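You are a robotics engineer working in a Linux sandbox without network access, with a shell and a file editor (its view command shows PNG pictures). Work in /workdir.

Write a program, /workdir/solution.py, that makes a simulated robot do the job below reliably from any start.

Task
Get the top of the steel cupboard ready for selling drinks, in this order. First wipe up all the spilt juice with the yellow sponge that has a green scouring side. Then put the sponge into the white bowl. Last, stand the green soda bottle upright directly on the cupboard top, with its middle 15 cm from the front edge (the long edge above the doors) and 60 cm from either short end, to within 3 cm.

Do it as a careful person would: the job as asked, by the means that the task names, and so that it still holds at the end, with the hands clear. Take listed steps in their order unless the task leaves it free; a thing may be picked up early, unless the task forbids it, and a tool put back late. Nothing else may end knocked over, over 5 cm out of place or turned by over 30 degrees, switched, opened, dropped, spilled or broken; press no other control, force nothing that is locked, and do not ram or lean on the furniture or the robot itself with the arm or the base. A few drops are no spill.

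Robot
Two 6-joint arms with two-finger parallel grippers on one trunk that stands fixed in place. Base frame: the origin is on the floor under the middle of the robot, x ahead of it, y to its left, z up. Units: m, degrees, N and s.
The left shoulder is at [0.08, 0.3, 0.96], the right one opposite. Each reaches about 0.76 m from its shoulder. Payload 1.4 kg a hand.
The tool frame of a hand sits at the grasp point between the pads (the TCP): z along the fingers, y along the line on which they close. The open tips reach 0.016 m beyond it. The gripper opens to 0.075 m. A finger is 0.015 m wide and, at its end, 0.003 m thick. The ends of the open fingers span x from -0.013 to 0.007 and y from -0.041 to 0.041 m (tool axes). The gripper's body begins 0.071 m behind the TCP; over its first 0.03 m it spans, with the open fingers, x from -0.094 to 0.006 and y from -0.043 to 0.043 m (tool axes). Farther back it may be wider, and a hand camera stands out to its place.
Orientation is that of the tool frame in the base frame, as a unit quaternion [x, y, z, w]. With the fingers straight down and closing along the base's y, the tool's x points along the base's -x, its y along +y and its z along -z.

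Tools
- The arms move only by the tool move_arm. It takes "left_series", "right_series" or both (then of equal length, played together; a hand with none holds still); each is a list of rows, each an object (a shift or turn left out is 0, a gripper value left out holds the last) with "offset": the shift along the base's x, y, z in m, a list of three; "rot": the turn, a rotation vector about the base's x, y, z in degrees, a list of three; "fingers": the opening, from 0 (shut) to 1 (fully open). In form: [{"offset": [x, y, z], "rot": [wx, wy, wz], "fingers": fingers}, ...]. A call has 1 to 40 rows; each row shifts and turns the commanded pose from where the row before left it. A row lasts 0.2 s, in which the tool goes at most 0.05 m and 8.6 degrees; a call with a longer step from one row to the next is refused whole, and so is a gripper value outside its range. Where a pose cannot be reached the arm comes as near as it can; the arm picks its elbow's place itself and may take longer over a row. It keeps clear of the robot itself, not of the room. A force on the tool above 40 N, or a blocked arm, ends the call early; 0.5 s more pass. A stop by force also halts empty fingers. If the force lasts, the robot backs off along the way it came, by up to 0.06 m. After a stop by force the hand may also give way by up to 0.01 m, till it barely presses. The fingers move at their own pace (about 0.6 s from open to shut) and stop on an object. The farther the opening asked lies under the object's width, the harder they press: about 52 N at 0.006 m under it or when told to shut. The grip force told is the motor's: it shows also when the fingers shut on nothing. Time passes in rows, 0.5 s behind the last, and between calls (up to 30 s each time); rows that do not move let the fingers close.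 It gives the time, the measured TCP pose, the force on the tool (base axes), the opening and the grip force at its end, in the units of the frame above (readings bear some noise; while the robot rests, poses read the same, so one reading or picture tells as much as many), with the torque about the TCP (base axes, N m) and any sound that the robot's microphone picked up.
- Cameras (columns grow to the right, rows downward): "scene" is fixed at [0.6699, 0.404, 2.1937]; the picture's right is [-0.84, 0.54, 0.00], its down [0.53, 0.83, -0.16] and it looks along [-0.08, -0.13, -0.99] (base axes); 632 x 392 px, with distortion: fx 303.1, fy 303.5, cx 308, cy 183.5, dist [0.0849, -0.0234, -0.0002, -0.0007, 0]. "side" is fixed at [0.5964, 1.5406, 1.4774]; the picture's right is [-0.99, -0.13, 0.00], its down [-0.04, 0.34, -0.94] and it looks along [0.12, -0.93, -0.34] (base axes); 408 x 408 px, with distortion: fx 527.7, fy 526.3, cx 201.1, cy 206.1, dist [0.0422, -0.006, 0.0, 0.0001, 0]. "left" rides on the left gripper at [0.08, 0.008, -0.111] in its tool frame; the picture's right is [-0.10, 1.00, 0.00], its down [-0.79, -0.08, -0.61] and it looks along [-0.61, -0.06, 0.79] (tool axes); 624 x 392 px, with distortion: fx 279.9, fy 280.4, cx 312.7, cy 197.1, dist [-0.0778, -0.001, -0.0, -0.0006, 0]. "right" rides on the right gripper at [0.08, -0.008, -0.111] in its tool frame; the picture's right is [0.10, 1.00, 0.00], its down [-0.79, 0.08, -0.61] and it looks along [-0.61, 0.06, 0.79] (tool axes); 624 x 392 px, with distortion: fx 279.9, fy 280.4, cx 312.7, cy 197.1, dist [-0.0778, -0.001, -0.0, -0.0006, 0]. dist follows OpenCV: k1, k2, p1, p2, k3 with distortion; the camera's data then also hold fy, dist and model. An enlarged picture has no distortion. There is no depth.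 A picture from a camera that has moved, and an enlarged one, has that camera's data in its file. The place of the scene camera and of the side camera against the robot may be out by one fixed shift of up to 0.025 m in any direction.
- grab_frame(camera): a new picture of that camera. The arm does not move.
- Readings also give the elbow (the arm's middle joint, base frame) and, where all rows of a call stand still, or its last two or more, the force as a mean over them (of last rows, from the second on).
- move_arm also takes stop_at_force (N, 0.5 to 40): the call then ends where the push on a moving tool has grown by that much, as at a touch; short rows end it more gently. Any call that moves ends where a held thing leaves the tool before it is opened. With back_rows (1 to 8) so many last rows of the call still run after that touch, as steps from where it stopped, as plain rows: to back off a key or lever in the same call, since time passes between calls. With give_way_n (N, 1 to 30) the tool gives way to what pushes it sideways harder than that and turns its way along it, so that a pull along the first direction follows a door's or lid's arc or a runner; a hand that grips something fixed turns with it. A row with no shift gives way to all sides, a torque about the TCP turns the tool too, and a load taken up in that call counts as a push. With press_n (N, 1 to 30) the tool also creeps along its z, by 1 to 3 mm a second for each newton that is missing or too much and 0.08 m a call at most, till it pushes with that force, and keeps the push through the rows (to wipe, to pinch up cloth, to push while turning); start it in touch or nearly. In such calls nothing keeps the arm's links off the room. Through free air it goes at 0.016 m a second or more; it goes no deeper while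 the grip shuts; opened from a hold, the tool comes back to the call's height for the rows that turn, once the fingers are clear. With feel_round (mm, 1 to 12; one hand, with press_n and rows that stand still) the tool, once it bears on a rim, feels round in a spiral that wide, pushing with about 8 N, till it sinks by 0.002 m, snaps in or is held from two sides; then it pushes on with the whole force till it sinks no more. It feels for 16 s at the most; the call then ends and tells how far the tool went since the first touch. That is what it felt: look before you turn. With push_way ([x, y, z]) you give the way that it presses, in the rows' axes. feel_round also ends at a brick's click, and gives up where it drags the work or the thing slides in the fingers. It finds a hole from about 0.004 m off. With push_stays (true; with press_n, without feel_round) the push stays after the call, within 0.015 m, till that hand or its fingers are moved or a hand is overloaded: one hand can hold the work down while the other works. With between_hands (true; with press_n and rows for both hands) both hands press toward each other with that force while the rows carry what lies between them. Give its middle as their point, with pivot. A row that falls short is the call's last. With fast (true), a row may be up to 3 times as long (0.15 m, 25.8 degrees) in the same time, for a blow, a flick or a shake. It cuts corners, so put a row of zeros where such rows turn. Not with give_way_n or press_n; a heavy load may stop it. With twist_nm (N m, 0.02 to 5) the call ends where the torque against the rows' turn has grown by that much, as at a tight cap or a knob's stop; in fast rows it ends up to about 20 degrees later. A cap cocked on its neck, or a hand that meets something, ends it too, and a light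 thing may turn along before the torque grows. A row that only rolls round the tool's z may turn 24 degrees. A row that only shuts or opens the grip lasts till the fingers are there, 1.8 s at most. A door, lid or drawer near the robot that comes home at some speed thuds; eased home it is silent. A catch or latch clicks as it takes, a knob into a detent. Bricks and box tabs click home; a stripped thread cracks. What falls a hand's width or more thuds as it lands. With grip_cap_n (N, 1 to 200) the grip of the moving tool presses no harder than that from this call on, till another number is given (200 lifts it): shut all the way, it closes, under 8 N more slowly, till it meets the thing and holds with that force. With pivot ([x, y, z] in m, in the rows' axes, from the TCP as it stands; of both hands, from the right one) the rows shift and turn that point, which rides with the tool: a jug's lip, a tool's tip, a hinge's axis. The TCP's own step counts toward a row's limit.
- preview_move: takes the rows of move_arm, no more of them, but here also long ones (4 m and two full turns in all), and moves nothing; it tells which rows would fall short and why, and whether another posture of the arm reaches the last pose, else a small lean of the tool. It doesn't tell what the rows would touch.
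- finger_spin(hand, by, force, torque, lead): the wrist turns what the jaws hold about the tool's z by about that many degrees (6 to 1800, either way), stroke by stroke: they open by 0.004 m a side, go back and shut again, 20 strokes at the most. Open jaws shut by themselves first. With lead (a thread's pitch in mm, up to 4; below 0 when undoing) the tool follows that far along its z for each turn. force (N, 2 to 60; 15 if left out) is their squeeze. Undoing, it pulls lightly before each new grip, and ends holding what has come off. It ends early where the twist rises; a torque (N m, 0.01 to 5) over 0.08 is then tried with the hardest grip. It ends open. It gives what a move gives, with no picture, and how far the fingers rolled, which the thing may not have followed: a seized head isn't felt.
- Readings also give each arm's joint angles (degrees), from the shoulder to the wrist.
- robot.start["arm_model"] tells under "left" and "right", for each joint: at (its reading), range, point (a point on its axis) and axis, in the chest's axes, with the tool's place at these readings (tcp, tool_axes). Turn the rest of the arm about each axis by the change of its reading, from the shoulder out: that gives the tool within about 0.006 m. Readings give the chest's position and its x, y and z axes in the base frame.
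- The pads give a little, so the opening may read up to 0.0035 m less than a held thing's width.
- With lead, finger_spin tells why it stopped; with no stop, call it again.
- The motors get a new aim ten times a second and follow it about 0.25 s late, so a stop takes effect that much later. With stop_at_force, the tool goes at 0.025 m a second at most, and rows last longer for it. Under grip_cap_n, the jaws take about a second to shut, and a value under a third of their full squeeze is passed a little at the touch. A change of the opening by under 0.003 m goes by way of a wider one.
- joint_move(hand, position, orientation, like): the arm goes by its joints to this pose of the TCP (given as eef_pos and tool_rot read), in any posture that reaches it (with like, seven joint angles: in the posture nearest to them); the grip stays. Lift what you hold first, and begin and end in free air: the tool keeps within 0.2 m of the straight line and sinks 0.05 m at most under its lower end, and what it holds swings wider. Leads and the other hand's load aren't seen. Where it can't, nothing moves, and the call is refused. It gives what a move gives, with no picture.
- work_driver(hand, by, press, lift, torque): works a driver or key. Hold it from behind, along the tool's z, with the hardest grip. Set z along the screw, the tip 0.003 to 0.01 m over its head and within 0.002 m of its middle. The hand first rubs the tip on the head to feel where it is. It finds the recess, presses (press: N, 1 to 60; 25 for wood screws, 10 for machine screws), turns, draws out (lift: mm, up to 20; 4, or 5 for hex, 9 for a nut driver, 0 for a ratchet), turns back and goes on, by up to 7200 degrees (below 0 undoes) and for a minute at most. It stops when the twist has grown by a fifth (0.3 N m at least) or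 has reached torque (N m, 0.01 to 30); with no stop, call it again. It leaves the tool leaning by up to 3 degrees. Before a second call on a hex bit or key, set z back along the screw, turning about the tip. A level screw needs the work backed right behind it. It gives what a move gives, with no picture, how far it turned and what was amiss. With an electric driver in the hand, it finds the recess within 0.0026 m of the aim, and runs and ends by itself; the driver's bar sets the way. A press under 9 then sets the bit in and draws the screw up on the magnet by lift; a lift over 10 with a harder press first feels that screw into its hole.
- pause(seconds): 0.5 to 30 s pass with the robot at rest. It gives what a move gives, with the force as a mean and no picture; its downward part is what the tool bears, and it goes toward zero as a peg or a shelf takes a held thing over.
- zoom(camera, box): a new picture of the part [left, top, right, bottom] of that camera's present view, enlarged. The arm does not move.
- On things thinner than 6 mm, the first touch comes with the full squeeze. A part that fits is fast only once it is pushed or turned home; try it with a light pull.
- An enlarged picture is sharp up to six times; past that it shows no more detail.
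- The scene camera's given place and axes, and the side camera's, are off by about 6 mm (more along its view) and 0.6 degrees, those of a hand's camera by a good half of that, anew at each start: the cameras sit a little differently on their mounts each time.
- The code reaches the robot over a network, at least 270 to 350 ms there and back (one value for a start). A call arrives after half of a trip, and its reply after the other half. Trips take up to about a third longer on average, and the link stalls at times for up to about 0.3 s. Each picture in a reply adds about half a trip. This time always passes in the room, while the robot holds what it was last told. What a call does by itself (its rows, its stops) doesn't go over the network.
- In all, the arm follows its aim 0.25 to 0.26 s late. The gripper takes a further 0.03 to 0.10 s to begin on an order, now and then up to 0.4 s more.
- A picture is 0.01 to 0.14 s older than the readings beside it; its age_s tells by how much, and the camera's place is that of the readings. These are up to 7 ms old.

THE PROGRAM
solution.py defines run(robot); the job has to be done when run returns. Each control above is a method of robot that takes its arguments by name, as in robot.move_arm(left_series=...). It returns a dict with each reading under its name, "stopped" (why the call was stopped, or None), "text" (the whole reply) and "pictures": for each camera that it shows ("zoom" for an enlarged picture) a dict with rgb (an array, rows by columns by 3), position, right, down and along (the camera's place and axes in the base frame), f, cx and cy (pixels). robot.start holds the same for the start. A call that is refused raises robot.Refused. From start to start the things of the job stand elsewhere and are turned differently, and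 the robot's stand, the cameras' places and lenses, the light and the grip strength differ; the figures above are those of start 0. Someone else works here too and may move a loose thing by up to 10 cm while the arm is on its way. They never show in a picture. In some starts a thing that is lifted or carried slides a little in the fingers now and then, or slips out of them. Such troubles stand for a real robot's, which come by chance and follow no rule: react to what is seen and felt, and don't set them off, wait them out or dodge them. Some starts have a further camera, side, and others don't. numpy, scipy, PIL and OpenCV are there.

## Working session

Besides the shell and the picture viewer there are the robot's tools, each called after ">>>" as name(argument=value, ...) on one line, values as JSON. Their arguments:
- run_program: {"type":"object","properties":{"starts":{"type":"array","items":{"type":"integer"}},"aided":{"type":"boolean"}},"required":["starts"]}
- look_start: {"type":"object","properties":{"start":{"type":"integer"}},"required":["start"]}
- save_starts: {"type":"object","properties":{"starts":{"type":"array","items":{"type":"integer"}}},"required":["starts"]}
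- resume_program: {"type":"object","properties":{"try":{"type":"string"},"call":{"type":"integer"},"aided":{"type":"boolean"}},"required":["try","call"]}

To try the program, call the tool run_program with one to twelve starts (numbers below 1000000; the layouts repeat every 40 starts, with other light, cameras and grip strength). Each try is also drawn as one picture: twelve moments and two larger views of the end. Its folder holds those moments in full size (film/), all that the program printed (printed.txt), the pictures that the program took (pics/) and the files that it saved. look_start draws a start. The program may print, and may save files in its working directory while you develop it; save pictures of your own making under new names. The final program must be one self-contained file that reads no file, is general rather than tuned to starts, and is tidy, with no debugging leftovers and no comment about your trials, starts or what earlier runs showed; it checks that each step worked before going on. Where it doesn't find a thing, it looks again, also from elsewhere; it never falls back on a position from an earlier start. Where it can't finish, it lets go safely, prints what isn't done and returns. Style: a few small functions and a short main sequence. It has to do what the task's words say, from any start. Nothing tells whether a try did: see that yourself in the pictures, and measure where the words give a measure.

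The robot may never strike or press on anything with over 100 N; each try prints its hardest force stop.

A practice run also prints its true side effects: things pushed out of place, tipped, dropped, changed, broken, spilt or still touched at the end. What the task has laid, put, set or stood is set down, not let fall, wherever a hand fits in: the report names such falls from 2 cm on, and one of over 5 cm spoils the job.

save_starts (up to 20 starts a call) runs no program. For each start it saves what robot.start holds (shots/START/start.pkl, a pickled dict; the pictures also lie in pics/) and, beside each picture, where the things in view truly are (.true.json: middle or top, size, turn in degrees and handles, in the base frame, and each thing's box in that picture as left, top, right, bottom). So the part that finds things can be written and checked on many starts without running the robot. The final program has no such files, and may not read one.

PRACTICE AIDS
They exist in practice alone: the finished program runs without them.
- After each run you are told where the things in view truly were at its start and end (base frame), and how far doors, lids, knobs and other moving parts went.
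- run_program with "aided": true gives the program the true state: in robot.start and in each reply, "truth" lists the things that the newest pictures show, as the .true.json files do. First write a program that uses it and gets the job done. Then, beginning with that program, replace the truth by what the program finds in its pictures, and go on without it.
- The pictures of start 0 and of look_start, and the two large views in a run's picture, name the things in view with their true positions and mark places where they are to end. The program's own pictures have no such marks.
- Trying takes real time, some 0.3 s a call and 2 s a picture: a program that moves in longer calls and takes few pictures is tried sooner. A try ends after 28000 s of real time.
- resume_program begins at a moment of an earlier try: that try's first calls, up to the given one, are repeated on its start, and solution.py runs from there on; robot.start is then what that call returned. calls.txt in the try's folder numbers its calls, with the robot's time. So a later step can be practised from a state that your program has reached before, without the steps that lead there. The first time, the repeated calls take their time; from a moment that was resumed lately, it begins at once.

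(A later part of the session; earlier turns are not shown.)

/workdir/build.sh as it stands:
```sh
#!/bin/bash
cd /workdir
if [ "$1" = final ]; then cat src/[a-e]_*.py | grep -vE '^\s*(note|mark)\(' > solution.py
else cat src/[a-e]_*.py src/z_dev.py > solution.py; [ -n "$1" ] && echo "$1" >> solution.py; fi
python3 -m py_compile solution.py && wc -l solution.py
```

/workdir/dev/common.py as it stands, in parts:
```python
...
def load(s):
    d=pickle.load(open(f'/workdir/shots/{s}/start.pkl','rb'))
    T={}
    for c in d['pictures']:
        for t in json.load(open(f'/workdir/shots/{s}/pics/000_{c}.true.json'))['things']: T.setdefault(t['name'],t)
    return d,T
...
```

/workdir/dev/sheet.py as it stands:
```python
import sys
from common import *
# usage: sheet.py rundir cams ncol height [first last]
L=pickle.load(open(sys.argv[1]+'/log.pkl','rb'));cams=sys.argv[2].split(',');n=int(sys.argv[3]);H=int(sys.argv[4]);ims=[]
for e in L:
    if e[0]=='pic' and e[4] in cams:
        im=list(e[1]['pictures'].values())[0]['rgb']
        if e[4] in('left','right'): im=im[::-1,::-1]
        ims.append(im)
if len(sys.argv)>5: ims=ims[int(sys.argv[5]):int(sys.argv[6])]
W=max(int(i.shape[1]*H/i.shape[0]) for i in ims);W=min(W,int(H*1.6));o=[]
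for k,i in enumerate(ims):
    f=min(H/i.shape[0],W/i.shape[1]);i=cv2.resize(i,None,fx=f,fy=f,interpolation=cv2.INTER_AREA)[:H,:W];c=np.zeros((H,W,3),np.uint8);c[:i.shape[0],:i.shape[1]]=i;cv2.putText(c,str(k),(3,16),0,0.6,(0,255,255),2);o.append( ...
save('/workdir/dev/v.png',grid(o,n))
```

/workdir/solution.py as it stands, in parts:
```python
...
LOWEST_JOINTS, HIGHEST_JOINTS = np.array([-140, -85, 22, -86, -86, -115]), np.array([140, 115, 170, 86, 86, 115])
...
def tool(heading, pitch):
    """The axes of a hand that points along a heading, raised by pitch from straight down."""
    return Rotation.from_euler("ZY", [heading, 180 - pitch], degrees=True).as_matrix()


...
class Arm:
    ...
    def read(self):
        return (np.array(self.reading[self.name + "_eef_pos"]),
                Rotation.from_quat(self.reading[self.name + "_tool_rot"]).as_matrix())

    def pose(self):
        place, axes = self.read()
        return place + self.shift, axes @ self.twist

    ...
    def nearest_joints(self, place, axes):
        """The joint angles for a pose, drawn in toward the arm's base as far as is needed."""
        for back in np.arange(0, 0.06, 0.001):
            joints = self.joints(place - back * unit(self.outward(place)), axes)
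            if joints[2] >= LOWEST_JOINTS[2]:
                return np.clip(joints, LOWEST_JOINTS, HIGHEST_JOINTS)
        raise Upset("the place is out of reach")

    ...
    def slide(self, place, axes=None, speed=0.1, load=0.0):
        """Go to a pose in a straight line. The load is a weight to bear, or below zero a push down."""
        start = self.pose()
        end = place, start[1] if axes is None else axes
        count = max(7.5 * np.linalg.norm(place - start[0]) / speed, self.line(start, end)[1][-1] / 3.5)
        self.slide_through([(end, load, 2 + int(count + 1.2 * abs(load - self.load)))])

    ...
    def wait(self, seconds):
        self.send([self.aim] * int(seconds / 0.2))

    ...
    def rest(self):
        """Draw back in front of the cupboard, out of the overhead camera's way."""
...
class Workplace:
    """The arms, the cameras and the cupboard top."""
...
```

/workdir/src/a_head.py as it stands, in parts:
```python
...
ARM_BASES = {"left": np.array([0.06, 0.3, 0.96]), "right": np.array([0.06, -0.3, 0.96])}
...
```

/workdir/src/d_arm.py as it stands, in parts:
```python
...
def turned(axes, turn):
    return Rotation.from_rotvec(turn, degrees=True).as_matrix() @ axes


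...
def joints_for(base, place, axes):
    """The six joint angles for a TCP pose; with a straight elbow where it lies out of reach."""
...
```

>>> run_program(starts=[1,3,5,8], aided=true)

```text
start 1: the program ran to its end; ended at 183 s after 88 calls; force stops 1, the hardest at 40 N; side effects: none; picture: runs/017_start1/film.png
truly, at the start (base frame, m): sponge middle [0.55, 0.343, 0.916]; cereal bowl middle [0.828, 0.263, 0.934], turned 2.0 degrees; soda bottle middle [0.62, -0.1, 1.02], turned 0.0 degrees; steel cupboard top top [0.792, 0.15, 0.9], turned -90.0 degrees; plastic plate middle [0.62, -0.1, 0.906], turned 0.0 degrees; lid middle [0.62, -0.1, 1.132], turned 0.0 degrees; urn tap lever middle [0.753, -0.23, 1.073], turned to 0.0 degrees (shut 0.0, open 60.0); dish cloth middle [0.701, 0.569, 0.901]; urn heat dial middle [0.8, -0.17, 0.951], turned to 180.0 degrees (shut 180.0, open 0.0); right steel cupboard sliding door middle [0.564, -0.116, 0.528], slid to 0.0 (shut 0.0, open 0.44)
truly, at the end (base frame, m): sponge middle [0.798, 0.259, 0.953]; cereal bowl middle [0.828, 0.263, 0.934], turned 2.0 degrees; soda bottle middle [0.649, 0.142, 1.016], turned 22.0 degrees; steel cupboard top top [0.792, 0.15, 0.9], turned -90.0 degrees; lid middle [0.649, 0.142, 1.128], turned 22.0 degrees; plastic plate middle [0.62, -0.1, 0.906], turned 0.0 degrees; urn tap lever middle [0.753, -0.23, 1.073], turned to 0.0 degrees (shut 0.0, open 60.0)
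truly, parts that move: urn tap lever turns from 0 (shut) to 60 (open) degrees: 0 at the start, 0 to 0 on the way, 0 at the end; urn heat dial turns from 180 (shut) to 0 (open) degrees: 180 at the start, 180 to 180 on the way, 180 at the end; right steel cupboard sliding door slides from 0 (shut) to 440 (open) mm: 0 at the start, 0 to 0 on the way, 0 at the end; lunch box clip turns from 0 (shut) to 95 (open) degrees: 0 at the start, 0 to 0 on the way, 0 at the end; lunch box lid turns from 0 (shut) to 105 (open) degrees: -0 at the start, -0 to -0 on the way, -0 at the end; left steel cupboard sliding door slides from 0 (shut) to 440 (open) mm: 0 at the start, 0 to 0 on the way, 0 at the end
Trying again: the left arm stopped: stopped in row 7 (left hand): the force on the tool passed its limit at 40 N (the readings are from after the stop
The job is done.

start 3: the program ran to its end; ended at 234 s after 108 calls; force stops 0; side effects: soda tipped; picture: runs/017_start3/film.png
truly, at the start (base frame, m): sponge middle [0.519, 0.215, 0.916]; cereal bowl middle [0.779, 0.161, 0.934], turned -95.0 degrees; soda bottle middle [0.57, -0.2, 1.02], turned 0.0 degrees; steel cupboard top top [0.742, 0.05, 0.9], turned -90.0 degrees; plastic plate middle [0.57, -0.2, 0.906], turned 0.0 degrees; dish cloth middle [0.651, 0.469, 0.901]; lid middle [0.57, -0.2, 1.132], turned 0.0 degrees; urn tap lever middle [0.703, -0.33, 1.073], turned to 0.0 degrees (shut 0.0, open 60.0); urn heat dial middle [0.75, -0.27, 0.951], turned to 180.0 degrees (shut 180.0, open 0.0); left steel cupboard sliding door middle [0.492, 0.316, 0.528], slid to 0.0 (shut 0.0, open 0.44); right steel cupboard sliding door middle [0.514, -0.216, 0.528], slid to 0.0 (shut 0.0, open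 0.44)
truly, at the end (base frame, m): sponge middle [0.769, 0.16, 0.941]; cereal bowl middle [0.774, 0.161, 0.934], turned -87.0 degrees; soda bottle middle [0.664, -0.023, 0.932], turned -30.0 degrees; steel cupboard top top [0.742, 0.05, 0.9], turned -90.0 degrees; plastic plate middle [0.571, -0.198, 0.906], turned 3.0 degrees; dish cloth middle [0.651, 0.469, 0.901]; urn tap lever middle [0.703, -0.33, 1.073], turned to 0.0 degrees (shut 0.0, open 60.0); urn heat dial middle [0.75, -0.27, 0.951], turned to 180.0 degrees (shut 180.0, open 0.0)
truly, parts that move: urn tap lever turns from 0 (shut) to 60 (open) degrees: 0 at the start, 0 to 0 on the way, 0 at the end; urn heat dial turns from 180 (shut) to 0 (open) degrees: 180 at the start, 180 to 180 on the way, 180 at the end; left steel cupboard sliding door slides from 0 (shut) to 440 (open) mm: 0 at the start, 0 to 0 on the way, 0 at the end; right steel cupboard sliding door slides from 0 (shut) to 440 (open) mm: 0 at the start, 0 to 0 on the way, 0 at the end; lunch box clip turns from 0 (shut) to 95 (open) degrees: 0 at the start, 0 to 0 on the way, 0 at the end; lunch box lid turns from 0 (shut) to 105 (open) degrees: -0 at the start, -0 to -0 on the way, -0 at the end
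Trying again: the right arm stopped: stopped in row 21 (right hand): the held thing left the tool; the commanded pose is now the measured one
Trying again: the thing is not where it was
Trying again: the thing is not where it was
Trying again: the thing is not where it was
Trying again: the thing is not where it was
Trying again: the thing is not where it was
Not done: standing the bottle at its place (it did not work in several attempts).

start 5: the program ran to its end; ended at 281 s after 126 calls; force stops 0; side effects: soda tipped; plastic plate was pushed out of place; picture: runs/017_start5/film.png
truly, at the start (base frame, m): sponge middle [0.522, 0.316, 0.916]; cereal bowl middle [0.752, 0.089, 0.934], turned 1.0 degrees; soda bottle middle [0.57, -0.15, 1.02], turned 0.0 degrees; steel cupboard top top [0.742, 0.1, 0.9], turned -90.0 degrees; plastic plate middle [0.57, -0.15, 0.906], turned 0.0 degrees; lid middle [0.57, -0.15, 1.132], turned 0.0 degrees; urn tap lever middle [0.703, -0.28, 1.073], turned to 0.0 degrees (shut 0.0, open 60.0); dish cloth middle [0.651, 0.519, 0.901]; urn heat dial middle [0.75, -0.22, 0.951], turned to 180.0 degrees (shut 180.0, open 0.0); right steel cupboard sliding door middle [0.514, -0.166, 0.528], slid to 0.0 (shut 0.0, open 0.44)
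truly, at the end (base frame, m): sponge middle [0.747, 0.094, 0.941]; cereal bowl middle [0.752, 0.091, 0.934], turned 5.0 degrees; soda bottle middle [0.551, 0.279, 0.932], turned 7.0 degrees; steel cupboard top top [0.742, 0.1, 0.9], turned -90.0 degrees; lid middle [0.538, 0.39, 0.931], turned 7.0 degrees; urn tap lever middle [0.703, -0.28, 1.073], turned to 0.0 degrees (shut 0.0, open 60.0); dish cloth middle [0.651, 0.519, 0.901]; plastic plate middle [0.602, 0.059, 0.906], turned 12.0 degrees; urn heat dial middle [0.75, -0.22, 0.951], turned to 180.0 degrees (shut 180.0, open 0.0)
truly, parts that move: urn tap lever turns from 0 (shut) to 60 (open) degrees: 0 at the start, 0 to 0 on the way, 0 at the end; urn heat dial turns from 180 (shut) to 0 (open) degrees: 180 at the start, 180 to 180 on the way, 180 at the end; right steel cupboard sliding door slides from 0 (shut) to 440 (open) mm: 0 at the start, 0 to 0 on the way, 0 at the end; lunch box clip turns from 0 (shut) to 95 (open) degrees: 0 at the start, 0 to 0 on the way, 0 at the end; left steel cupboard sliding door slides from 0 (shut) to 440 (open) mm: 0 at the start, 0 to 0 on the way, 0 at the end; lunch box lid turns from 0 (shut) to 105 (open) degrees: -0 at the start, -0 to -0 on the way, -0 at the end
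Trying again: the right arm stopped: stopped in row 39 (right hand): the arm was blocked; the commanded pose is now the measured one
Trying again: the thing is not where it was
Trying again: the thing is not where it was
Trying again: the thing is not where it was
Not done: standing the bottle at its place (it did not work in several attempts).

start 8: the program ran to its end; ended at 168 s after 78 calls; force stops 0; side effects: sponge was let fall 3 cm into its place; picture: runs/017_start8/film.png
truly, at the start (base frame, m): sponge middle [0.603, 0.264, 0.916]; cereal bowl middle [0.809, 0.237, 0.934], turned 52.0 degrees; soda bottle middle [0.62, -0.15, 1.02], turned 0.0 degrees; steel cupboard top top [0.792, 0.1, 0.9], turned -90.0 degrees; plastic plate middle [0.62, -0.15, 0.906], turned 0.0 degrees; lid middle [0.62, -0.15, 1.132], turned 0.0 degrees; dish cloth middle [0.701, 0.519, 0.901]; left steel cupboard sliding door middle [0.542, 0.366, 0.528], slid to 0.0 (shut 0.0, open 0.44); urn tap lever middle [0.753, -0.28, 1.073], turned to 0.0 degrees (shut 0.0, open 60.0); right steel cupboard sliding door middle [0.564, -0.166, 0.528], slid to 0.0 (shut 0.0, open 0.44); urn heat dial middle [0.8, -0.22, 0.951], turned to 180.0 degrees (shut 180.0, open 0.0)
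truly, at the end (base frame, m): sponge middle [0.804, 0.237, 0.941]; cereal bowl middle [0.809, 0.237, 0.934], turned 52.0 degrees; soda bottle middle [0.644, 0.106, 1.016], turned 21.0 degrees; steel cupboard top top [0.792, 0.1, 0.9], turned -90.0 degrees; plastic plate middle [0.62, -0.15, 0.906], turned 0.0 degrees; lid middle [0.644, 0.106, 1.128], turned 21.0 degrees; dish cloth middle [0.701, 0.519, 0.901]; urn tap lever middle [0.753, -0.28, 1.073], turned to 0.0 degrees (shut 0.0, open 60.0)
truly, parts that move: left steel cupboard sliding door slides from 0 (shut) to 440 (open) mm: 0 at the start, 0 to 0 on the way, 0 at the end; urn tap lever turns from 0 (shut) to 60 (open) degrees: 0 at the start, 0 to 0 on the way, 0 at the end; right steel cupboard sliding door slides from 0 (shut) to 440 (open) mm: 0 at the start, 0 to 0 on the way, 0 at the end; urn heat dial turns from 180 (shut) to 0 (open) degrees: 180 at the start, 180 to 180 on the way, 180 at the end; lunch box clip turns from 0 (shut) to 95 (open) degrees: 0 at the start, 0 to 0 on the way, 0 at the end; lunch box lid turns from 0 (shut) to 105 (open) degrees: -0 at the start, -0 to -0 on the way, -0 at the end; spray bottle trigger turns from 0 (shut) to 20 (open) degrees: -0 at the start, -0 to -0 on the way, -0 at the end
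The job is done.
```

```bash
cd /workdir && sed -n '/in bowl 0/,$p' runs/017_start3/out.txt | cut -c1-300 | head -24; echo; sed -n '/in bowl 0/,$p' runs/017_start5/out.txt | cut -c1-300 | head -24; echo;  sed -n '/left over/,/in bowl 0/p' runs/017_start8/out.txt | cut -c1-150; echo; sed -n '/left over/,/in bowl 0/p' runs/017_start1/out.txt | cut -c1-150; cd dev; python3 sheet.py ../runs/017_start8 side 4 320
```

```text
in bowl 0.005984 0.0
found bottle [ 0.5664 -0.207 ]
bottle off [ -20. -250.]
  move right rows 21 load 0.0 at [ 0.4561 -0.2265  1.034 ] err [-0.1  0.7 -6. ] dq [ 0.1  0.5  0.1  0.4 -0.   0.1] w 0.0751
fit [14.9 -7.1 -3.3 -0.7  2.7 -1. ] n 26 med 0.33
  aligned [-15.2 -10.   -3.3] [ 1.   2.8 -0.1]
  move right rows 6 load 0.0 at [ 0.5064 -0.2179  1.0231] err [ 1.   0.3 -1.9] dq [-0.   0.4 -0.2  0.1 -0.1  0.2] w 0.0751
fit [-1.1 -0.1 -4.3 -0.   0.1 -0.5] n 26 med 0.26
  aligned [-16.3 -10.2  -7.6] [ 1.5  2.9 -0.1]
  move right rows 5 load 0.0 at [ 0.5262 -0.2158  1.0226] err [ 1.1 -1.2 -2.4] dq [-0.2  0.4 -0.  -0.2 -0.2 -0.2] w 0.0751
  move right rows 2 load 0.0 at [ 0.5247 -0.214   1.0274] err [-0.4  0.6  2.4] dq [ 0.1 -0.3 -0.1  0.3 -0.   0. ] w 0.0751
  move right rows 2 load 0.0 at [ 0.5263 -0.2154  1.0257] err [ 1.2 -0.8  0.7] dq [ 0.   0.2 -0.1 -0.3  0.4  0. ] w 0.0751
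  move right rows 9 load 0.0 at [ 0.5744 -0.2064  1.0241] err [ 0.1 -0.8 -0.9] dq [-0.2  0.1  0.1 -0.2 -0.3  0. ] w 0.0751
MARK before grip t 133.6 call 66 sponge [0.769, 0.16, 0.941] yaw 171 | soda b [0.57, -0.2, 1.02] foot 0.904 | cereal [0.774, 0.161, 0.934]
MARK gripped t 135.3 call 67 sponge [0.769, 0.16, 0.941] yaw 171 | soda b [0.57, -0.2, 1.02] foot 0.904 | cereal [0.774, 0.161, 0.934]
!! {'stopped': 'stopped in row 21 (right hand): the held thing left the tool; the commanded pose is now the measured one', 't': 140.2, "right joints allow a turn about the tool's z of": [110.0, -110.0], 'heard': 'thud', 'stopped in row 21 (right hand)': 'the held thing left the tool; the commanded p
Trying again: the right arm stopped: stopped in row 21 (right hand): the held thing left the tool; the commanded pose is now the measured one
  move right rows 2 load 0.0 at [ 0.5883 -0.0493  1.1127] err [ 0.5 -1.2  0.1] dq [-0.1 -0.   0.1 -0.1  0.  -0. ] w 0.0
  move right rows 8 load 0.0 at [ 0.5218 -0.079   1.1202] err [-2.6 -1.8  3.4] dq [ 0.1 -0.7  0.6 -0.5  0.4 -0. ] w 0.0749
  move right rows 23 load 0.0 at [ 0.3116 -0.3636  1.0302] err [-2.1 -3.4  7.8] dq [-0.7 -1.  -0.7  0.6  0.  -0.5] w 0.0749
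found bottle [0.7084 0.049 ]
bottle off [122.   6.]
  move left rows 22 load 0.0 at [0.6065 0.0902 1.0408] err [2.6 0.7 0.8] dq [ 0.1  0.4 -0.4 -0.4 -0.2 -0.1] w 0.0751
Trying again: the thing is not where it was

in bowl 0.006124 0.0
found bottle [ 0.5665 -0.162 ]
bottle off [ -20. -256.]
  move right rows 21 load 0.0 at [ 0.4583 -0.1921  1.0359] err [-0.1 -0.6 -4.1] dq [-0.1  0.3  0.2  0.1 -0.2 -0.1] w 0.075
fit [28.3 -4.3 -3.9 -2.2  3.5 -1. ] n 26 med 0.36
  aligned [-11.6  -9.6  -3.9] [ 1.1  4.  -1.1]
  move right rows 6 load 0.0 at [ 0.508  -0.1767  1.0254] err [1.3 1.6 0.4] dq [ 0.2  0.5 -0.2 -0.6  0.2  0.1] w 0.075
fit [-3.1 -0.3 -4.9  0.3  0.3  0.1] n 26 med 0.26
  aligned [-14.7  -9.9  -8.8] [ 0.9  4.2 -0.7]
  move right rows 5 load 0.0 at [ 0.5259 -0.1736  1.0226] err [-0.1 -0.5 -2.4] dq [-0.1  0.2  0.2 -0.1 -0.1 -0. ] w 0.075
  move right rows 2 load 0.0 at [ 0.5261 -0.1717  1.023 ] err [ 0.1  1.4 -2. ] dq [ 0.2  0.2 -0.2  0.4  0.1 -0.2] w 0.075
  move right rows 2 load 0.0 at [ 0.5268 -0.1736  1.0313] err [ 0.8 -0.5  6.3] dq [-0.1 -0.3 -0.2 -0.6 -0.   0. ] w 0.075
  move right rows 2 load 0.0 at [ 0.5241 -0.1717  1.0205] err [-1.9  1.4 -4.5] dq [0.2 0.  0.4 0.3 0.1 0.1] w 0.075
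  move right rows 9 load 0.0 at [ 0.5728 -0.1607  1.0216] err [-1.5 -0.8 -3.4] dq [-0.  -0.1  0.4  0.3  0.  -0.2] w 0.075
MARK before grip t 134.0 call 67 sponge [0.747, 0.094, 0.941] yaw 160 | soda b [0.57, -0.15, 1.02] foot 0.904 | cereal [0.752, 0.091, 0.934]
MARK gripped t 135.7 call 68 sponge [0.747, 0.094, 0.941] yaw 160 | soda b [0.571, -0.152, 1.021] tilt 1 foot 0.904 | cereal [0.752, 0.091, 0.934]
!! {'stopped': 'stopped in row 39 (right hand): the arm was blocked; the commanded pose is now the measured one', 't': 144.9, "right joints allow a turn about the tool's z of": [110.0, -110.0], 'stops so far': 1, 'stopped in row 39 (right hand)': 'the arm was blocked; the commanded pose is now the m
Trying again: the right arm stopped: stopped in row 39 (right hand): the arm was blocked; the commanded pose is now the measured one
  move right rows 2 load 0.0 at [0.5961 0.0905 1.1183] err [ 0.  -0.1  0.1] dq [-0. -0.  0.  0. -0.  0.] w 0.03
  move right rows 10 load 0.0 at [0.5398 0.0528 1.1084] err [ 0.1  1.9 -8. ] dq [ 0.1  0.4  0.1  0.7 -0.2  0.1] w 0.0748
  move right rows 25 load 0.0 at [ 0.3109 -0.3564  1.0165] err [-4.4  3.5 -4.7] dq [ 0.4 -0.5  1.1  0.2 -0.1  0.4] w 0.0748
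found bottle [0.6125 0.078 ]
bottle off [ 26. -16.]
  move left rows 22 load 0.0 at [0.5106 0.1233 1.0358] err [ 2.1  3.6 -4.2] dq [ 0.4  0.5 -0.  -0.  -0.1  0.1] w 0.0746

left over 0
bowl score 0.76
found bowl [0.8191 0.248 ]
bowl score 0.76
  move left rows 6 load -1.0 at [0.5352 0.3026 0.9243] err [-1.  -1.1 -0.7] dq [-0.1 -0.1  0.1  0.1 -0.  -0.2] w 0.0406
MARK laid t 67.3 call 35 sponge [0.564, 0.289, 0.916] yaw 2 | soda b [0.62, -0.15, 1.02] foot 0.904 | cereal [0.809, 0.237, 0.934]
  move left rows 23 load 0.0 at [0.547 0.303 0.923] err [-0.2 -0.8 -2. ] dq [-0.2  0.2 -0.   0.1 -0.3  0.1] w 0.0748
MARK flat t 73.4 call 37 sponge [0.564, 0.289, 0.916] yaw 2 | soda b [0.62, -0.15, 1.02] foot 0.904 | cereal [0.809, 0.237, 0.934]
  move left rows 5 load 0.0 at [0.5473 0.3025 0.9552] err [ 0.3 -0.5  1.1] dq [-0.1 -0.3 -0.2  0.7 -0.1  0.1] w 0.0457
MARK lifted t 79.5 call 40 sponge [0.564, 0.289, 0.945] yaw 1 | soda b [0.62, -0.15, 1.02] foot 0.904 | cereal [0.809, 0.237, 0.934]
  move left rows 8 load 0.0 at [0.5473 0.3026 1.0289] err [0.  0.1 0.9] dq [ 0.1 -0.1 -0.1  0.2  0.2 -0.1] w 0.0457
  move left rows 22 load 0.0 at [0.6911 0.2569 1.0301] err [-0.4  0.2  0.1] dq [-0.  -0.1 -0.   0.2 -0.1  0. ] w 0.0457
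track -9 1 width 53
track 0 0 width 53
bowl score 0.71
bowl [0.8171 0.246 ]
  move left rows 21 load 0.0 at [0.759  0.2524 1.0321] err [0.7 0.2 2.1] dq [ 0.1  0.4 -1.   0.3  0.3 -0.1] w 0.0457
track 0 -3 width 53
bowl score 0.67
bowl [0.8171 0.248 ]
  move left rows 7 load 0.0 at [0.7661 0.2526 0.9966] err [  0.8   0.9 -13.4] dq [ 0.1  1.5 -0.9  0.7 -0.1 -0.1] w 0.0457
  move left rows 7 load 0.0 at [0.7645 0.25   1.0142] err [-0.8 -1.7  4.2] dq [-0.1 -0.5  0.2 -0.1  0.3  0.1] w 0.0457
  move left rows 17 load 0.0 at [0.78   0.2524 0.9818] err [ 1.8  1.6 11.8] dq [ 0.  -0.7 -0.  -0.9 -0.4  0. ] w 0.0457
MARK in bowl t 105.9 call 50 sponge [0.803, 0.237, 0.968] yaw 177 | soda b [0.62, -0.15, 1.02] foot 0.904 | cereal [0.809, 0.237, 0.934]
MARK released t 112.1 call 54 sponge [0.804, 0.237, 0.941] yaw 178 | soda b [0.62, -0.15, 1.02] foot 0.904 | cereal [0.809, 0.237, 0.934]
  move left rows 6 load 0.0 at [0.7576 0.2506 1.0403] err [-0.7 -1.6 10.3] dq [-0.1 -0.2 -1.3  0.6  0.1 -0.3] w 0.075
  move left rows 25 load 0.0 at [0.3147 0.3626 1.0267] err [-2.8 -0.6  0.5] dq [ 0.1 -0.6  0.3  0.3  0.1 -0.2] w 0.075
bowl score 0.74
found bowl [0.8191 0.248 ]
in bowl 0.0066879999999999995 0.0

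left over 0
bowl score 0.75
found bowl [0.8369 0.251 ]
bowl score 0.75
  move left rows 6 load -1.0 at [0.5339 0.3263 0.9212] err [-2.1 -0.8 -3.8] dq [-0.1  0.1  0.3  0.1  0.  -0.1] w 0.0472
MARK laid t 91.7 call 46 sponge [0.565, 0.328, 0.916] yaw 5 | soda b [0.62, -0.1, 1.02] foot 0.904 | cereal [0.828, 0.263, 0.934]
  move left rows 23 load 0.0 at [0.5458 0.3303 0.9198] err [-1.2  2.6 -5.2] dq [ 0.1  0.5  0.2 -0.2 -0.5  0.1] w 0.0748
  move left rows 2 load 0.0 at [0.5463 0.3256 0.9223] err [-0.7 -2.1 -2.7] dq [-0.2  0.3  0.2 -0.2  0.  -0.1] w 0.0748
  move left rows 2 load 0.0 at [0.5492 0.3285 0.9296] err [2.2 0.8 4.6] dq [ 0.2 -0.3 -0.5  0.4  0.4 -0.1] w 0.0748
  move left rows 2 load 0.0 at [0.5456 0.3263 0.9258] err [-1.4 -1.4  0.8] dq [-0.1 -0.2  0.4 -0.5  0.2  0.3] w 0.0748
MARK flat t 101.7 call 51 sponge [0.565, 0.328, 0.916] yaw 5 | soda b [0.62, -0.1, 1.02] foot 0.904 | cereal [0.828, 0.263, 0.934]
  move left rows 5 load 0.0 at [0.5452 0.3269 0.9548] err [-0.2  0.3 -0. ] dq [ 0.1 -0.   0.  -0.   0.1  0. ] w 0.0509
MARK lifted t 106.9 call 54 sponge [0.565, 0.328, 0.945] yaw 4 | soda b [0.62, -0.1, 1.02] foot 0.904 | cereal [0.828, 0.263, 0.934]
  move left rows 8 load 0.0 at [0.5449 0.3278 1.0268] err [-0.3  0.9 -1.2] dq [ 0.1  0.1  0.2 -0.3 -0.1 -0. ] w 0.0509
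  move left rows 25 load 0.0 at [0.7082 0.2567 1.0305] err [-1.  -2.3  0.5] dq [-0.2 -0.2  0.3 -0.  -0.1 -0.1] w 0.0509
track -10 0 width 48
track 0 -1 width 49
bowl score 0.76
bowl [0.8329 0.249 ]
  move left rows 19 load 0.0 at [0.7504 0.2557 1.0353] err [-1.7 -0.6  5.3] dq [-0.  -0.2 -0.9  1.   0.2  0. ] w 0.0509
track -21 -13 width 48
track 11 9 width 48
track 0 0 width 49
bowl score 0.71
bowl [0.8329 0.249 ]
  move left rows 7 load 0.0 at [0.7504 0.2536 0.9853] err [  0.3  -2.9 -24.7] dq [-0.2  1.3  1.2 -0.2 -0.  -0.1] w 0.0514
!! {'stopped': 'stopped in row 7 (left hand): the force on the tool passed its limit at 40 N (the readings are from after the stop); the commanded pos
Trying again: the left arm stopped: stopped in row 7 (left hand): the force on the tool passed its limit at 40 N (the readings are from after the stop
  move left rows 2 load 0.0 at [0.7519 0.2534 0.993 ] err [1.9 0.3 7.6] dq [ 0.1 -0.2 -0.3 -0.9  0.2  0.1] w 0.0514
  move left rows 16 load 0.0 at [0.6834 0.2592 1.0326] err [-1.1  1.6 12.8] dq [ 0.1 -0.9 -0.6  0.6  0.1  0.2] w 0.0749
  move left rows 19 load 0.0 at [0.2934 0.3461 1.0235] err [-3.8  0.5  4.9] dq [ 0.4 -0.6 -0.7  1.2  0.3  0.2] w 0.0749
bowl score 0.63
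found bowl [0.8329 0.249 ]
in bowl 0.004996 0.0
```

View /workdir/dev/v.png

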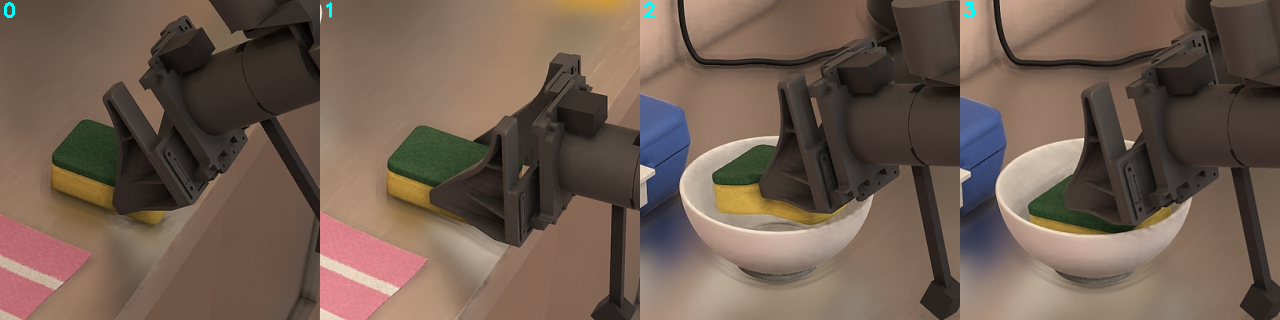

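```bash
cd /workdir/dev && cat > f3.py <<'E'
import glob,sys
from common import *
for d in sorted(glob.glob('../runs/'+sys.argv[1]+'_*')):
    if not os.path.exists(d+'/log.pkl'): continue
    L=pickle.load(open(d+'/log.pkl','rb'));o=[]
    for k,e in enumerate(L):
        if e[0]=='move_arm' and e[2].get('grip_cap_n'):
            h='left' if 'left_series' in e[2] else 'right';r=e[1]
            n=next(x for x in L[k+1:] if x[0]=='move_arm')[1]
            o.append(f"{k}{h[0]} cap{e[2]['grip_cap_n']} w {r[h+'_width']} F {r[h+'_grip_force']} -> {n[h+'_width']} F {n[h+'_grip_force']}")
    print(d[8:],' | '.join(o))
E
python3 f3.py '01[4-7]'; python3 - <<'E'
import pickle
d=pickle.load(open('/workdir/shots/1/start.pkl','rb'))
print([j['range'] for j in d['arm_model']['left']['joints']] if 'joints' in d['arm_model']['left'] else d['arm_model']['left'])
E
cd /workdir; cat > src/x1.py <<'E'
def _real_run(robot):
    work = Workplace(robot); arm = work.left
    arm.slide(arm.pose()[0] + [-0.02, 0, 0.12], speed=0.2)
    near = np.array([0.68, 0.27, 1.09]); ax = tool(-3, 75)
    for low in (22, 22, 26, 26, 30, 30, 35, 35, 40, 40):
        LOWEST_JOINTS[2] = low
        arm.slide(near, ax)
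        r = 0.81
        while True:
            try: arm.nearest_joints(np.array([r, 0.26, 1.05]), ax); break
            except Upset: r -= 0.01
        arm.slide(np.array([r, 0.26, 1.05]), ax, speed=0.15)
        zs = [arm.read()[0][2]]
        for k in range(3): arm.reading = robot.pause(seconds=0.5); zs.append(arm.read()[0][2])
        arm.slide(np.array([r, 0.26, 1.03]), ax)
        z2 = [arm.read()[0][2]]
        for k in range(3): arm.reading = robot.pause(seconds=0.5); z2.append(arm.read()[0][2])
        print('RES', low, arm.read()[0][0], (1000*(np.array(zs)-1.05)).round(), (1000*(np.array(z2)-1.03)).round(), arm.reading['left_joint angles'])
E
./build.sh; cat src/x1.py >> solution.py
```

```text
014_start0 27l cap10 w 0.0485 F 6.2 -> 0.0443 F 6.8 | 71r cap40 w 0.0588 F 36.3 -> 0.0588 F 35.6
014_start2 15l cap10 w 0.0458 F 5.2 -> 0.043 F 6.6 | 61l cap40 w 0.0592 F 37.7 -> 0.0592 F 37.2
014_start4 15l cap10 w 0.0425 F 6.7 -> 0.0365 F 6.6 | 58r cap40 w 0.0581 F 31.8 -> 0.0581 F 32.4 | 77l cap40 w 0.0595 F 33.7 -> 0.0595 F 33.1
014_start8 17l cap10 w 0.0456 F 6.5 -> 0.0432 F 6.4 | 65l cap40 w 0.0599 F 37.0 -> 0.0599 F 36.1
015_start1 27l cap10 w 0.0481 F 6.4 -> 0.0449 F 5.8
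015_start10 16l cap10 w 0.0442 F 6.7 -> 0.0401 F 6.8 | 60l cap40 w 0.0582 F 40.4 -> 0.0581 F 40.4
015_start11 27l cap10 w 0.0429 F 6.4 -> 0.0404 F 5.5 | 74r cap40 w 0.0584 F 35.8 -> 0.0584 F 35.8
015_start3 15l cap10 w 0.0483 F 4.9 -> 0.0471 F 5.8
015_start5 15l cap10 w 0.0486 F 6.3 -> 0.0457 F 6.9
015_start6 15l cap10 w 0.0454 F 6.8 -> 0.0428 F 6.4 | 61r cap40 w 0.058 F 36.8 -> 0.058 F 36.1
015_start7 16l cap10 w 0.0392 F 6.6 -> 0.0364 F 6.0 | 60r cap40 w 0.0584 F 37.1 -> 0.0584 F 37.4
015_start9 28l cap10 w 0.0436 F 6.0 -> 0.041 F 6.5 | 72l cap40 w 0.0588 F 32.3 -> 0.0588 F 32.4
017_start1 25l cap10 w 0.0501 F 6.1 -> 0.0471 F 6.1 | 53l cap10 w 0.0543 F 6.3 -> 0.0509 F 7.0 | 82l cap40 w 0.0588 F 33.7 -> 0.0578 F 35.4
017_start3 13l cap10 w 0.0477 F 6.5 -> 0.0447 F 6.2 | 39l cap10 w 0.0434 F 5.6 -> 0.0401 F 6.6 | 67r cap40 w 0.0579 F 35.1 -> 0.0132 F 0.2
017_start5 13l cap10 w 0.0487 F 6.4 -> 0.0459 F 7.0 | 37l cap10 w 0.0403 F 5.9 -> 0.0372 F 5.6 | 68r cap40 w 0.058 F 38.1 -> 0.03 F 38.3 | 83l cap40 w 0.0597 F 37.1 -> 0.0597 F 37.7 | 100l cap40 w 0.0585 F 37.9 -> 0.0583 F 38.3
017_start8 14l cap10 w 0.0435 F 6.1 -> 0.0407 F 6.3 | 39l cap10 w 0.0482 F 6.0 -> 0.0457 F 6.7 | 72l cap40 w 0.0594 F 35.9 -> 0.0594 F 36.3
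{'at': [-48.13, 27.16, 0.0, 92.59, 59.8, 90.59, -48.01], 'range': [[-148.0, 173.0], [-88.0, 118.0], [0.0, 0.0], [2.0, 175.0], [-88.0, 88.0], [2.0, 178.0], [-118.0, 118.0]], 'point': [[0.06, 0.3, -0.0409], [0.0734, 0.3149, 0.0], [0.0734, 0.3149, 0.0], [0.1538, 0.4046, 0.2349], [0.3157, 0.5852, 0.1654], [0.3424, 0.6151, 0.0917], [0.3159, 0.5861, 0.0561]], 'axis': [[0.0, 0.0, -1.0], [-0.7447, 0.6674, 0.0], [0.0, 0.0, 0.0], [-0.7447, 0.6674, 0.0], [-0.7447, 0.6674, 0.0], [0.6674, 0.7446, 0.0079], [0.0024, -0.0128, 0.9999]], 'slides': [False, False, False, False, False, False, False], 'tcp': [0.2716, 0.5877, -0.0748], 'tool_axes': [[-1.0, -0.0021, 0.0023], [-0.0021, 0.9999, 0.0128], [-0.0024, 0.0128, -0.9999]]}
1020 solution.py
```

>>> run_program(starts=[1], aided=true)

```text
start 1: the program ran to its end; ended at 45 s after 17 calls; force stops 1, the hardest at 40 N; side effects: cereal bowl is still touched; sponge was laid on the spill, not wiped over it; picture: runs/018_start1/film.png
truly, at the start (base frame, m): sponge middle [0.55, 0.343, 0.916]; cereal bowl middle [0.828, 0.263, 0.934], turned 2.0 degrees; soda bottle middle [0.62, -0.1, 1.02], turned 0.0 degrees; steel cupboard top top [0.792, 0.15, 0.9], turned -90.0 degrees; plastic plate middle [0.62, -0.1, 0.906], turned 0.0 degrees; lid middle [0.62, -0.1, 1.132], turned 0.0 degrees; urn tap lever middle [0.753, -0.23, 1.073], turned to 0.0 degrees (shut 0.0, open 60.0); dish cloth middle [0.701, 0.569, 0.901]; urn heat dial middle [0.8, -0.17, 0.951], turned to 180.0 degrees (shut 180.0, open 0.0); right steel cupboard sliding door middle [0.564, -0.116, 0.528], slid to 0.0 (shut 0.0, open 0.44)
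truly, at the end (base frame, m): sponge middle [0.55, 0.343, 0.916]; cereal bowl middle [0.827, 0.263, 0.934], turned 1.0 degrees; soda bottle middle [0.62, -0.1, 1.02], turned 0.0 degrees; steel cupboard top top [0.792, 0.15, 0.9], turned -90.0 degrees; lunch box clip middle [0.92, 0.33, 0.945], turned to 0.0 degrees (shut 0.0, open 95.0); lunch box lid middle [0.995, 0.33, 0.967], turned to -0.0 degrees (shut 0.0, open 105.0); lunch box middle [0.998, 0.33, 0.921], turned -90.0 degrees; plastic plate middle [0.62, -0.1, 0.906], turned 0.0 degrees; dish cloth middle [0.701, 0.569, 0.901]; urn cord middle [1.035, 0.003, 0.948]; lid middle [0.62, -0.1, 1.132], turned 0.0 degrees; urn tap lever middle [0.753, -0.23, 1.073], turned to 0.0 degrees (shut 0.0, open 60.0); urn plug middle [1.095, 0.04, 1.12], turned -90.0 degrees; spray bottle middle [0.958, 0.65, 1.035], turned -90.0 degrees; urn heat dial middle [0.8, -0.17, 0.951], turned to 180.0 degrees (shut 180.0, open 0.0); right steel cupboard sliding door middle [0.564, -0.116, 0.528], slid to 0.0 (shut 0.0, open 0.44)
truly, parts that move: urn tap lever turns from 0 (shut) to 60 (open) degrees: 0 at the start, 0 to 0 on the way, 0 at the end; urn heat dial turns from 180 (shut) to 0 (open) degrees: 180 at the start, 180 to 180 on the way, 180 at the end; right steel cupboard sliding door slides from 0 (shut) to 440 (open) mm: 0 at the start, 0 to 0 on the way, 0 at the end; lunch box clip turns from 0 (shut) to 95 (open) degrees: 0 at the start, 0 to 0 on the way, 0 at the end; lunch box lid turns from 0 (shut) to 105 (open) degrees: -0 at the start, -0 to -0 on the way, -0 at the end
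Traceback (most recent call last):
```

```bash
cd /workdir; grep -E 'RES|!!|Error' runs/018_start1/out.txt | cut -c1-200
```

```text
RES 22 0.7812 [-12. -39. -39. -39.] [ -1. -14. -14. -14.] [3.1, 65.4, 0.0, 24.9, 16.7, 90.0, 0.0]
!! {'stopped': 'stopped in row 4 (left hand): the force on the tool passed its limit at 40 N (the readings are from after the stop); the commanded pose is now the measured one', 't': 44.8, "left joint
```

```bash
cd /workdir/dev; cut -c1-170 ../runs/018_start1/out.txt | head -14; python3 - <<'E'
import pickle,numpy as np,sys
sys.path.insert(0,'/workdir')
np.set_printoptions(precision=4,suppress=True,linewidth=200)
exec(open('/workdir/src/a_head.py').read()+open('/workdir/src/d_arm.py').read())
L=pickle.load(open('/workdir/runs/018_start1/log.pkl','rb'))
p=np.array(L[0][1]['left_eef_pos']);R=Rotation.from_quat(L[0][1]['left_tool_rot']).as_matrix()
for k,e in enumerate(L):
    r=e[1]
    if e[0]=='move_arm':
        for x in e[2]['left_series']:
            p=p+x['offset'];R=turned(R,x['rot'])
            if k in(3,7): print('     aim',p,joints_for(ARM_BASES['left'],p,R).round(1))
    print(k,e[0],r['t'],'aim',p,joints_for(ARM_BASES['left'],p,R).round(1),'read',r['left_eef_pos'],r['left_joint angles'],r['left_wrist_force'])
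print(L[3][1]['text'][-500:])
E
```

```text
MARK start t 0.0 call 0 sponge [0.55, 0.343, 0.916] yaw 93 | soda b [0.62, -0.1, 1.02] foot 0.904 | cereal [0.828, 0.263, 0.934]
  move left rows 11 load 0.0 at [0.251  0.5868 1.006 ] err [-0.8 -1.   0.9] dq [-0.  -0.3  0.3 -0.  -0.1 -0.2] w 0.0749
  move left rows 42 load 0.0 at [0.6822 0.2699 1.0922] err [ 2.2 -0.1  2.2] dq [-0.   0.4 -0.8  0.  -0.1  0.1] w 0.0749
  move left rows 22 load 0.0 at [0.7756 0.2618 1.0384] err [ -0.4  -0.  -11.6] dq [-0.1  0.8 -0.2  0.9 -0.5 -0. ] w 0.0749
  move left rows 7 load 0.0 at [0.7814 0.2609 1.0291] err [-2.6 -0.5 -0.9] dq [-0.1 -1.4  2.4 -0.4 -0.  -0. ] w 0.0749
RES 22 0.7812 [-12. -39. -39. -39.] [ -1. -14. -14. -14.] [3.1, 65.4, 0.0, 24.9, 16.7, 90.0, 0.0]
  move left rows 20 load 0.0 at [0.6766 0.2738 1.067 ] err [ -3.4   3.8 -23. ] dq [ 0.4  0.7  1.3  1.3  0.3 -0.1] w 0.0749
  move left rows 22 load 0.0 at [0.7753 0.2629 1.0391] err [ -0.7   1.1 -10.9] dq [ 0.   0.   1.3  0.  -0.2  0.2] w 0.0749
!! {'stopped': 'stopped in row 4 (left hand): the force on the tool passed its limit at 40 N (the readings are from after the stop); the commanded pose is now the measure
Traceback (most recent call last):
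  File "solution.py", line 1014, in run
    try: mark('start'); _real_run(rec); mark('end')
                        ~~~~~~~~~^^^^^
  File "solution.py", line 1035, in _real_run
0 start 0.0 aim [0.2718 0.5878 0.8851] [48.1 27.2 92.5 59.8 -0.5 48. ] read [0.2718, 0.5878, 0.8851] [-48.1, 27.2, 0.0, 92.6, 59.8, 90.6, -48.0] [0.7, 0.4, 0.4]
1 move_arm 2.9 aim [0.2503 0.5883 1.0098] [50.7 22.2 71.  85.9 -0.5 50.6] read [0.251, 0.5868, 1.006] [-50.4, 22.2, 0.0, 72.1, 85.1, 90.6, -50.1] [-0.5, -1.6, -3.3]
2 move_arm 11.8 aim [0.6818 0.2695 1.0894] [-2.8 29.3 73.6  1.9  0.2 -0.2] read [0.6791, 0.2715, 1.0908] [2.5, 28.8, 0.0, 73.8, 2.6, 89.6, -0.2] [-5.7, 0.3, -1.3]
     aim [0.6833 0.2682 1.0897] [-2.9 29.6 73.4  1.6  0.  -0.2]
     aim [0.6838 0.2677 1.0898] [-2.9 29.7 73.3  1.5 -0.  -0.2]
3 move_arm 13.1 aim [0.6838 0.2677 1.0898] [-2.9 29.7 73.3  1.5 -0.  -0.2] read [0.6822, 0.2699, 1.0922] [2.7, 29.4, 0.0, 73.1, 2.2, 89.7, -0.2] [-3.6, 0.6, 0.2]
4 move_arm 18.4 aim [0.7767 0.2593 1.0446] [-3.3 64.  22.3 19.2 -0.4 -0.3] read [0.7756, 0.2618, 1.0384] [3.1, 64.0, 0.0, 23.0, 19.6, 90.4, 0.0] [-27.7, 1.2, -6.7]
5 pause 20.2 aim [0.7767 0.2593 1.0446] [-3.3 64.  22.3 19.2 -0.4 -0.3] read [0.7751, 0.2624, 1.0108] [3.1, 65.1, 0.0, 24.6, 19.7, 90.3, 0.0] [9.4, -0.4, 0.2]
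6 pause 21.5 aim [0.7767 0.2593 1.0446] [-3.3 64.  22.3 19.2 -0.4 -0.3] read [0.7751, 0.2624, 1.0109] [3.1, 65.1, 0.0, 24.7, 19.7, 90.3, 0.0] [10.1, -0.6, 0.6]
7 pause 22.9 aim [0.7767 0.2593 1.0446] [-3.3 64.  22.3 19.2 -0.4 -0.3] read [0.7751, 0.2624, 1.011] [3.1, 65.1, 0.0, 24.7, 19.7, 90.3, 0.0] [9.8, -0.3, 0.5]
8 move_arm 25.2 aim [0.7842 0.2582 1.0241] [-3.2 66.9 21.4 17.3  0.2 -0.3] read [0.7814, 0.2609, 1.0291] [3.1, 64.5, 0.0, 24.9, 16.1, 90.1, 0.0] [-7.8, 0.6, 0.2]
9 pause 26.5 aim [0.7842 0.2582 1.0241] [-3.2 66.9 21.4 17.3  0.2 -0.3] read [0.7812, 0.2613, 1.0164] [3.1, 65.4, 0.0, 24.9, 16.7, 90.0, 0.0] [-11.2, 0.3, -1.4]
10 pause 27.8 aim [0.7842 0.2582 1.0241] [-3.2 66.9 21.4 17.3  0.2 -0.3] read [0.7812, 0.2613, 1.0165] [3.1, 65.4, 0.0, 24.9, 16.7, 90.0, 0.0] [-10.4, 1.2, -2.4]
11 pause 29.1 aim [0.7842 0.2582 1.0241] [-3.2 66.9 21.4 17.3  0.2 -0.3] read [0.7812, 0.2613, 1.0165] [3.1, 65.4, 0.0, 24.9, 16.7, 90.0, 0.0] [-10.7, 0.0, -0.7]
12 move_arm 34.0 aim [0.6783 0.2718 1.0948] [-2.4 28.2 74.6  1.5  0.6 -0.1] read [0.6766, 0.2738, 1.067] [2.3, 29.6, 0.0, 75.3, 3.3, 89.4, 0.0] [6.3, -1.0, 0.9]
13 move_arm 39.2 aim [0.7775 0.2594 1.0403] [-3.3 63.9 23.6 18.2 -0.4 -0.1] read [0.7753, 0.2629, 1.0391] [3.0, 63.7, 0.0, 23.4, 19.3, 90.3, -0.1] [-10.0, 1.0, -1.6]
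14 pause 40.6 aim [0.7775 0.2594 1.0403] [-3.3 63.9 23.6 18.2 -0.4 -0.1] read [0.7719, 0.2631, 1.0094] [3.0, 64.0, 0.0, 26.5, 19.7, 90.2, -0.1] [-36.1, 1.8, -10.3]
15 pause 42.0 aim [0.7775 0.2594 1.0403] [-3.3 63.9 23.6 18.2 -0.4 -0.1] read [0.7719, 0.2631, 1.0093] [3.0, 64.0, 0.0, 26.5, 19.8, 90.2, -0.1] [-36.5, 2.9, -10.3]
16 pause 43.2 aim [0.7775 0.2594 1.0403] [-3.3 63.9 23.6 18.2 -0.4 -0.1] read [0.7719, 0.263, 1.0091] [3.0, 64.0, 0.0, 26.5, 19.8, 90.3, -0.1] [-35.5, 1.5, -9.6]
17 move_arm 44.8 aim [0.784  0.2572 1.0237] [-3.3 66.9 21.4 17.4  0.2 -0.3] read [0.7723, 0.2639, 0.9906] [3.0, 66.0, 0.0, 25.3, 20.9, 90.4, -0.2] [10.6, -0.3, 1.9]
t_elbow: [0.2108, 0.291, 1.1872]
right_eef_pos: [0.3959, -0.3028, 0.8843]
right_tool_rot: [0.0, 1.0, -0.002, -0.003]
right_wrist_force: [-0.4, -1.2, 0.8]
right_torque: [-0.05, -0.04, -0.01]
right_width: 0.0751
right_grip_force: 0.0
right_joint angles: [-0.3, 26.8, 0.0, 93.3, 60.2, 90.2, -0.3]
right_elbow: [0.2024, -0.3019, 1.198]
left joints allow a turn about the tool's z of: [110.0, -110.0]
chest position: [0.0001, 0.0001, 0.9601]
chest axes: [[1.0, 0.0, 0.0], [0.0, 1.0, 0.0], [0.0, 0.0, 1.0]]
```

```bash
cd /workdir; cat > src/x1.py <<'E'
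def _real_run(robot):
    work = Workplace(robot); arm = work.left
    arm.slide(arm.pose()[0] + [-0.02, 0, 0.12], speed=0.2)
    near = np.array([0.66, 0.3, 1.11]); ax = tool(3, 75)
    def probe(z):
        zs = [arm.read()[0][2]]; fs = [arm.reading['left_wrist_force'][0]]
        for k in range(2): arm.reading = robot.pause(seconds=0.5); zs.append(arm.read()[0][2]); fs.append(arm.reading['left_wrist_force'][0])
        arm.wait(0.4); zs.append(arm.read()[0][2]); fs.append(arm.reading['left_wrist_force'][0])
        return (1000*(np.array(zs)-z)).round(), np.round(fs)
    for low in (50, 50, 42, 42, 36, 36, 31, 31, 26, 26, 22):
      try:
        LOWEST_JOINTS[2] = low
        arm.slide(near, ax)
        r = 0.81
        while True:
            try: arm.nearest_joints(np.array([r, 0.34, 1.10]), ax); break
            except Upset: r -= 0.01
        arm.slide(np.array([r, 0.34, 1.10]), ax, speed=0.15)
        a = probe(1.10)
        arm.slide(np.array([r, 0.34, 1.08]), ax)
        print('RES', low, arm.read()[0][0], *a, *probe(1.08), arm.reading['left_joint angles'])
      except Upset as e: print('RES', low, 'stop'); arm.rest()
E
./build.sh; cat src/x1.py >> solution.py
```

```text
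1020 solution.py
```

>>> run_program(starts=[1])

```text
start 1: the program ran to its end; ended at 209 s after 100 calls; force stops 0; side effects: sponge was laid on the spill, not wiped over it; picture: runs/019_start1/film.png
truly, at the start (base frame, m): sponge middle [0.55, 0.343, 0.916]; cereal bowl middle [0.828, 0.263, 0.934], turned 2.0 degrees; soda bottle middle [0.62, -0.1, 1.02], turned 0.0 degrees; steel cupboard top top [0.792, 0.15, 0.9], turned -90.0 degrees; plastic plate middle [0.62, -0.1, 0.906], turned 0.0 degrees; lid middle [0.62, -0.1, 1.132], turned 0.0 degrees; urn tap lever middle [0.753, -0.23, 1.073], turned to 0.0 degrees (shut 0.0, open 60.0); dish cloth middle [0.701, 0.569, 0.901]; urn heat dial middle [0.8, -0.17, 0.951], turned to 180.0 degrees (shut 180.0, open 0.0); right steel cupboard sliding door middle [0.564, -0.116, 0.528], slid to 0.0 (shut 0.0, open 0.44)
truly, at the end (base frame, m): sponge middle [0.55, 0.343, 0.916]; cereal bowl middle [0.828, 0.263, 0.934], turned 2.0 degrees; soda bottle middle [0.62, -0.1, 1.02], turned 0.0 degrees; steel cupboard top top [0.792, 0.15, 0.9], turned -90.0 degrees; lunch box clip middle [0.92, 0.33, 0.945], turned to 0.0 degrees (shut 0.0, open 95.0); lunch box lid middle [0.995, 0.33, 0.967], turned to -0.0 degrees (shut 0.0, open 105.0); lunch box middle [0.998, 0.33, 0.921], turned -90.0 degrees; dish cloth middle [0.701, 0.569, 0.901]; plastic plate middle [0.62, -0.1, 0.906], turned 0.0 degrees; spray bottle middle [0.958, 0.65, 1.035], turned -90.0 degrees; lid middle [0.62, -0.1, 1.132], turned 0.0 degrees; spray bottle trigger middle [0.958, 0.687, 1.125], turned to -0.0 degrees (shut 0.0, open 20.0); urn tap lever middle [0.753, -0.23, 1.073], turned to 0.0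 degrees (shut 0.0, open 60.0); urn heat dial middle [0.8, -0.17, 0.951], turned to 180.0 degrees (shut 180.0, open 0.0); right steel cupboard sliding door middle [0.564, -0.116, 0.528], slid to 0.0 (shut 0.0, open 0.44); urn plug middle [1.095, 0.04, 1.12], turned -90.0 degrees
truly, parts that move: urn tap lever turns from 0 (shut) to 60 (open) degrees: 0 at the start, 0 to 0 on the way, 0 at the end; urn heat dial turns from 180 (shut) to 0 (open) degrees: 180 at the start, 180 to 180 on the way, 180 at the end; right steel cupboard sliding door slides from 0 (shut) to 440 (open) mm: 0 at the start, 0 to 0 on the way, 0 at the end; lunch box clip turns from 0 (shut) to 95 (open) degrees: 0 at the start, 0 to 0 on the way, 0 at the end; lunch box lid turns from 0 (shut) to 105 (open) degrees: -0 at the start, -0 to -0 on the way, -0 at the end; spray bottle trigger turns from 0 (shut) to 20 (open) degrees: -0 at the start, -0 to -0 on the way, -0 at the end
```

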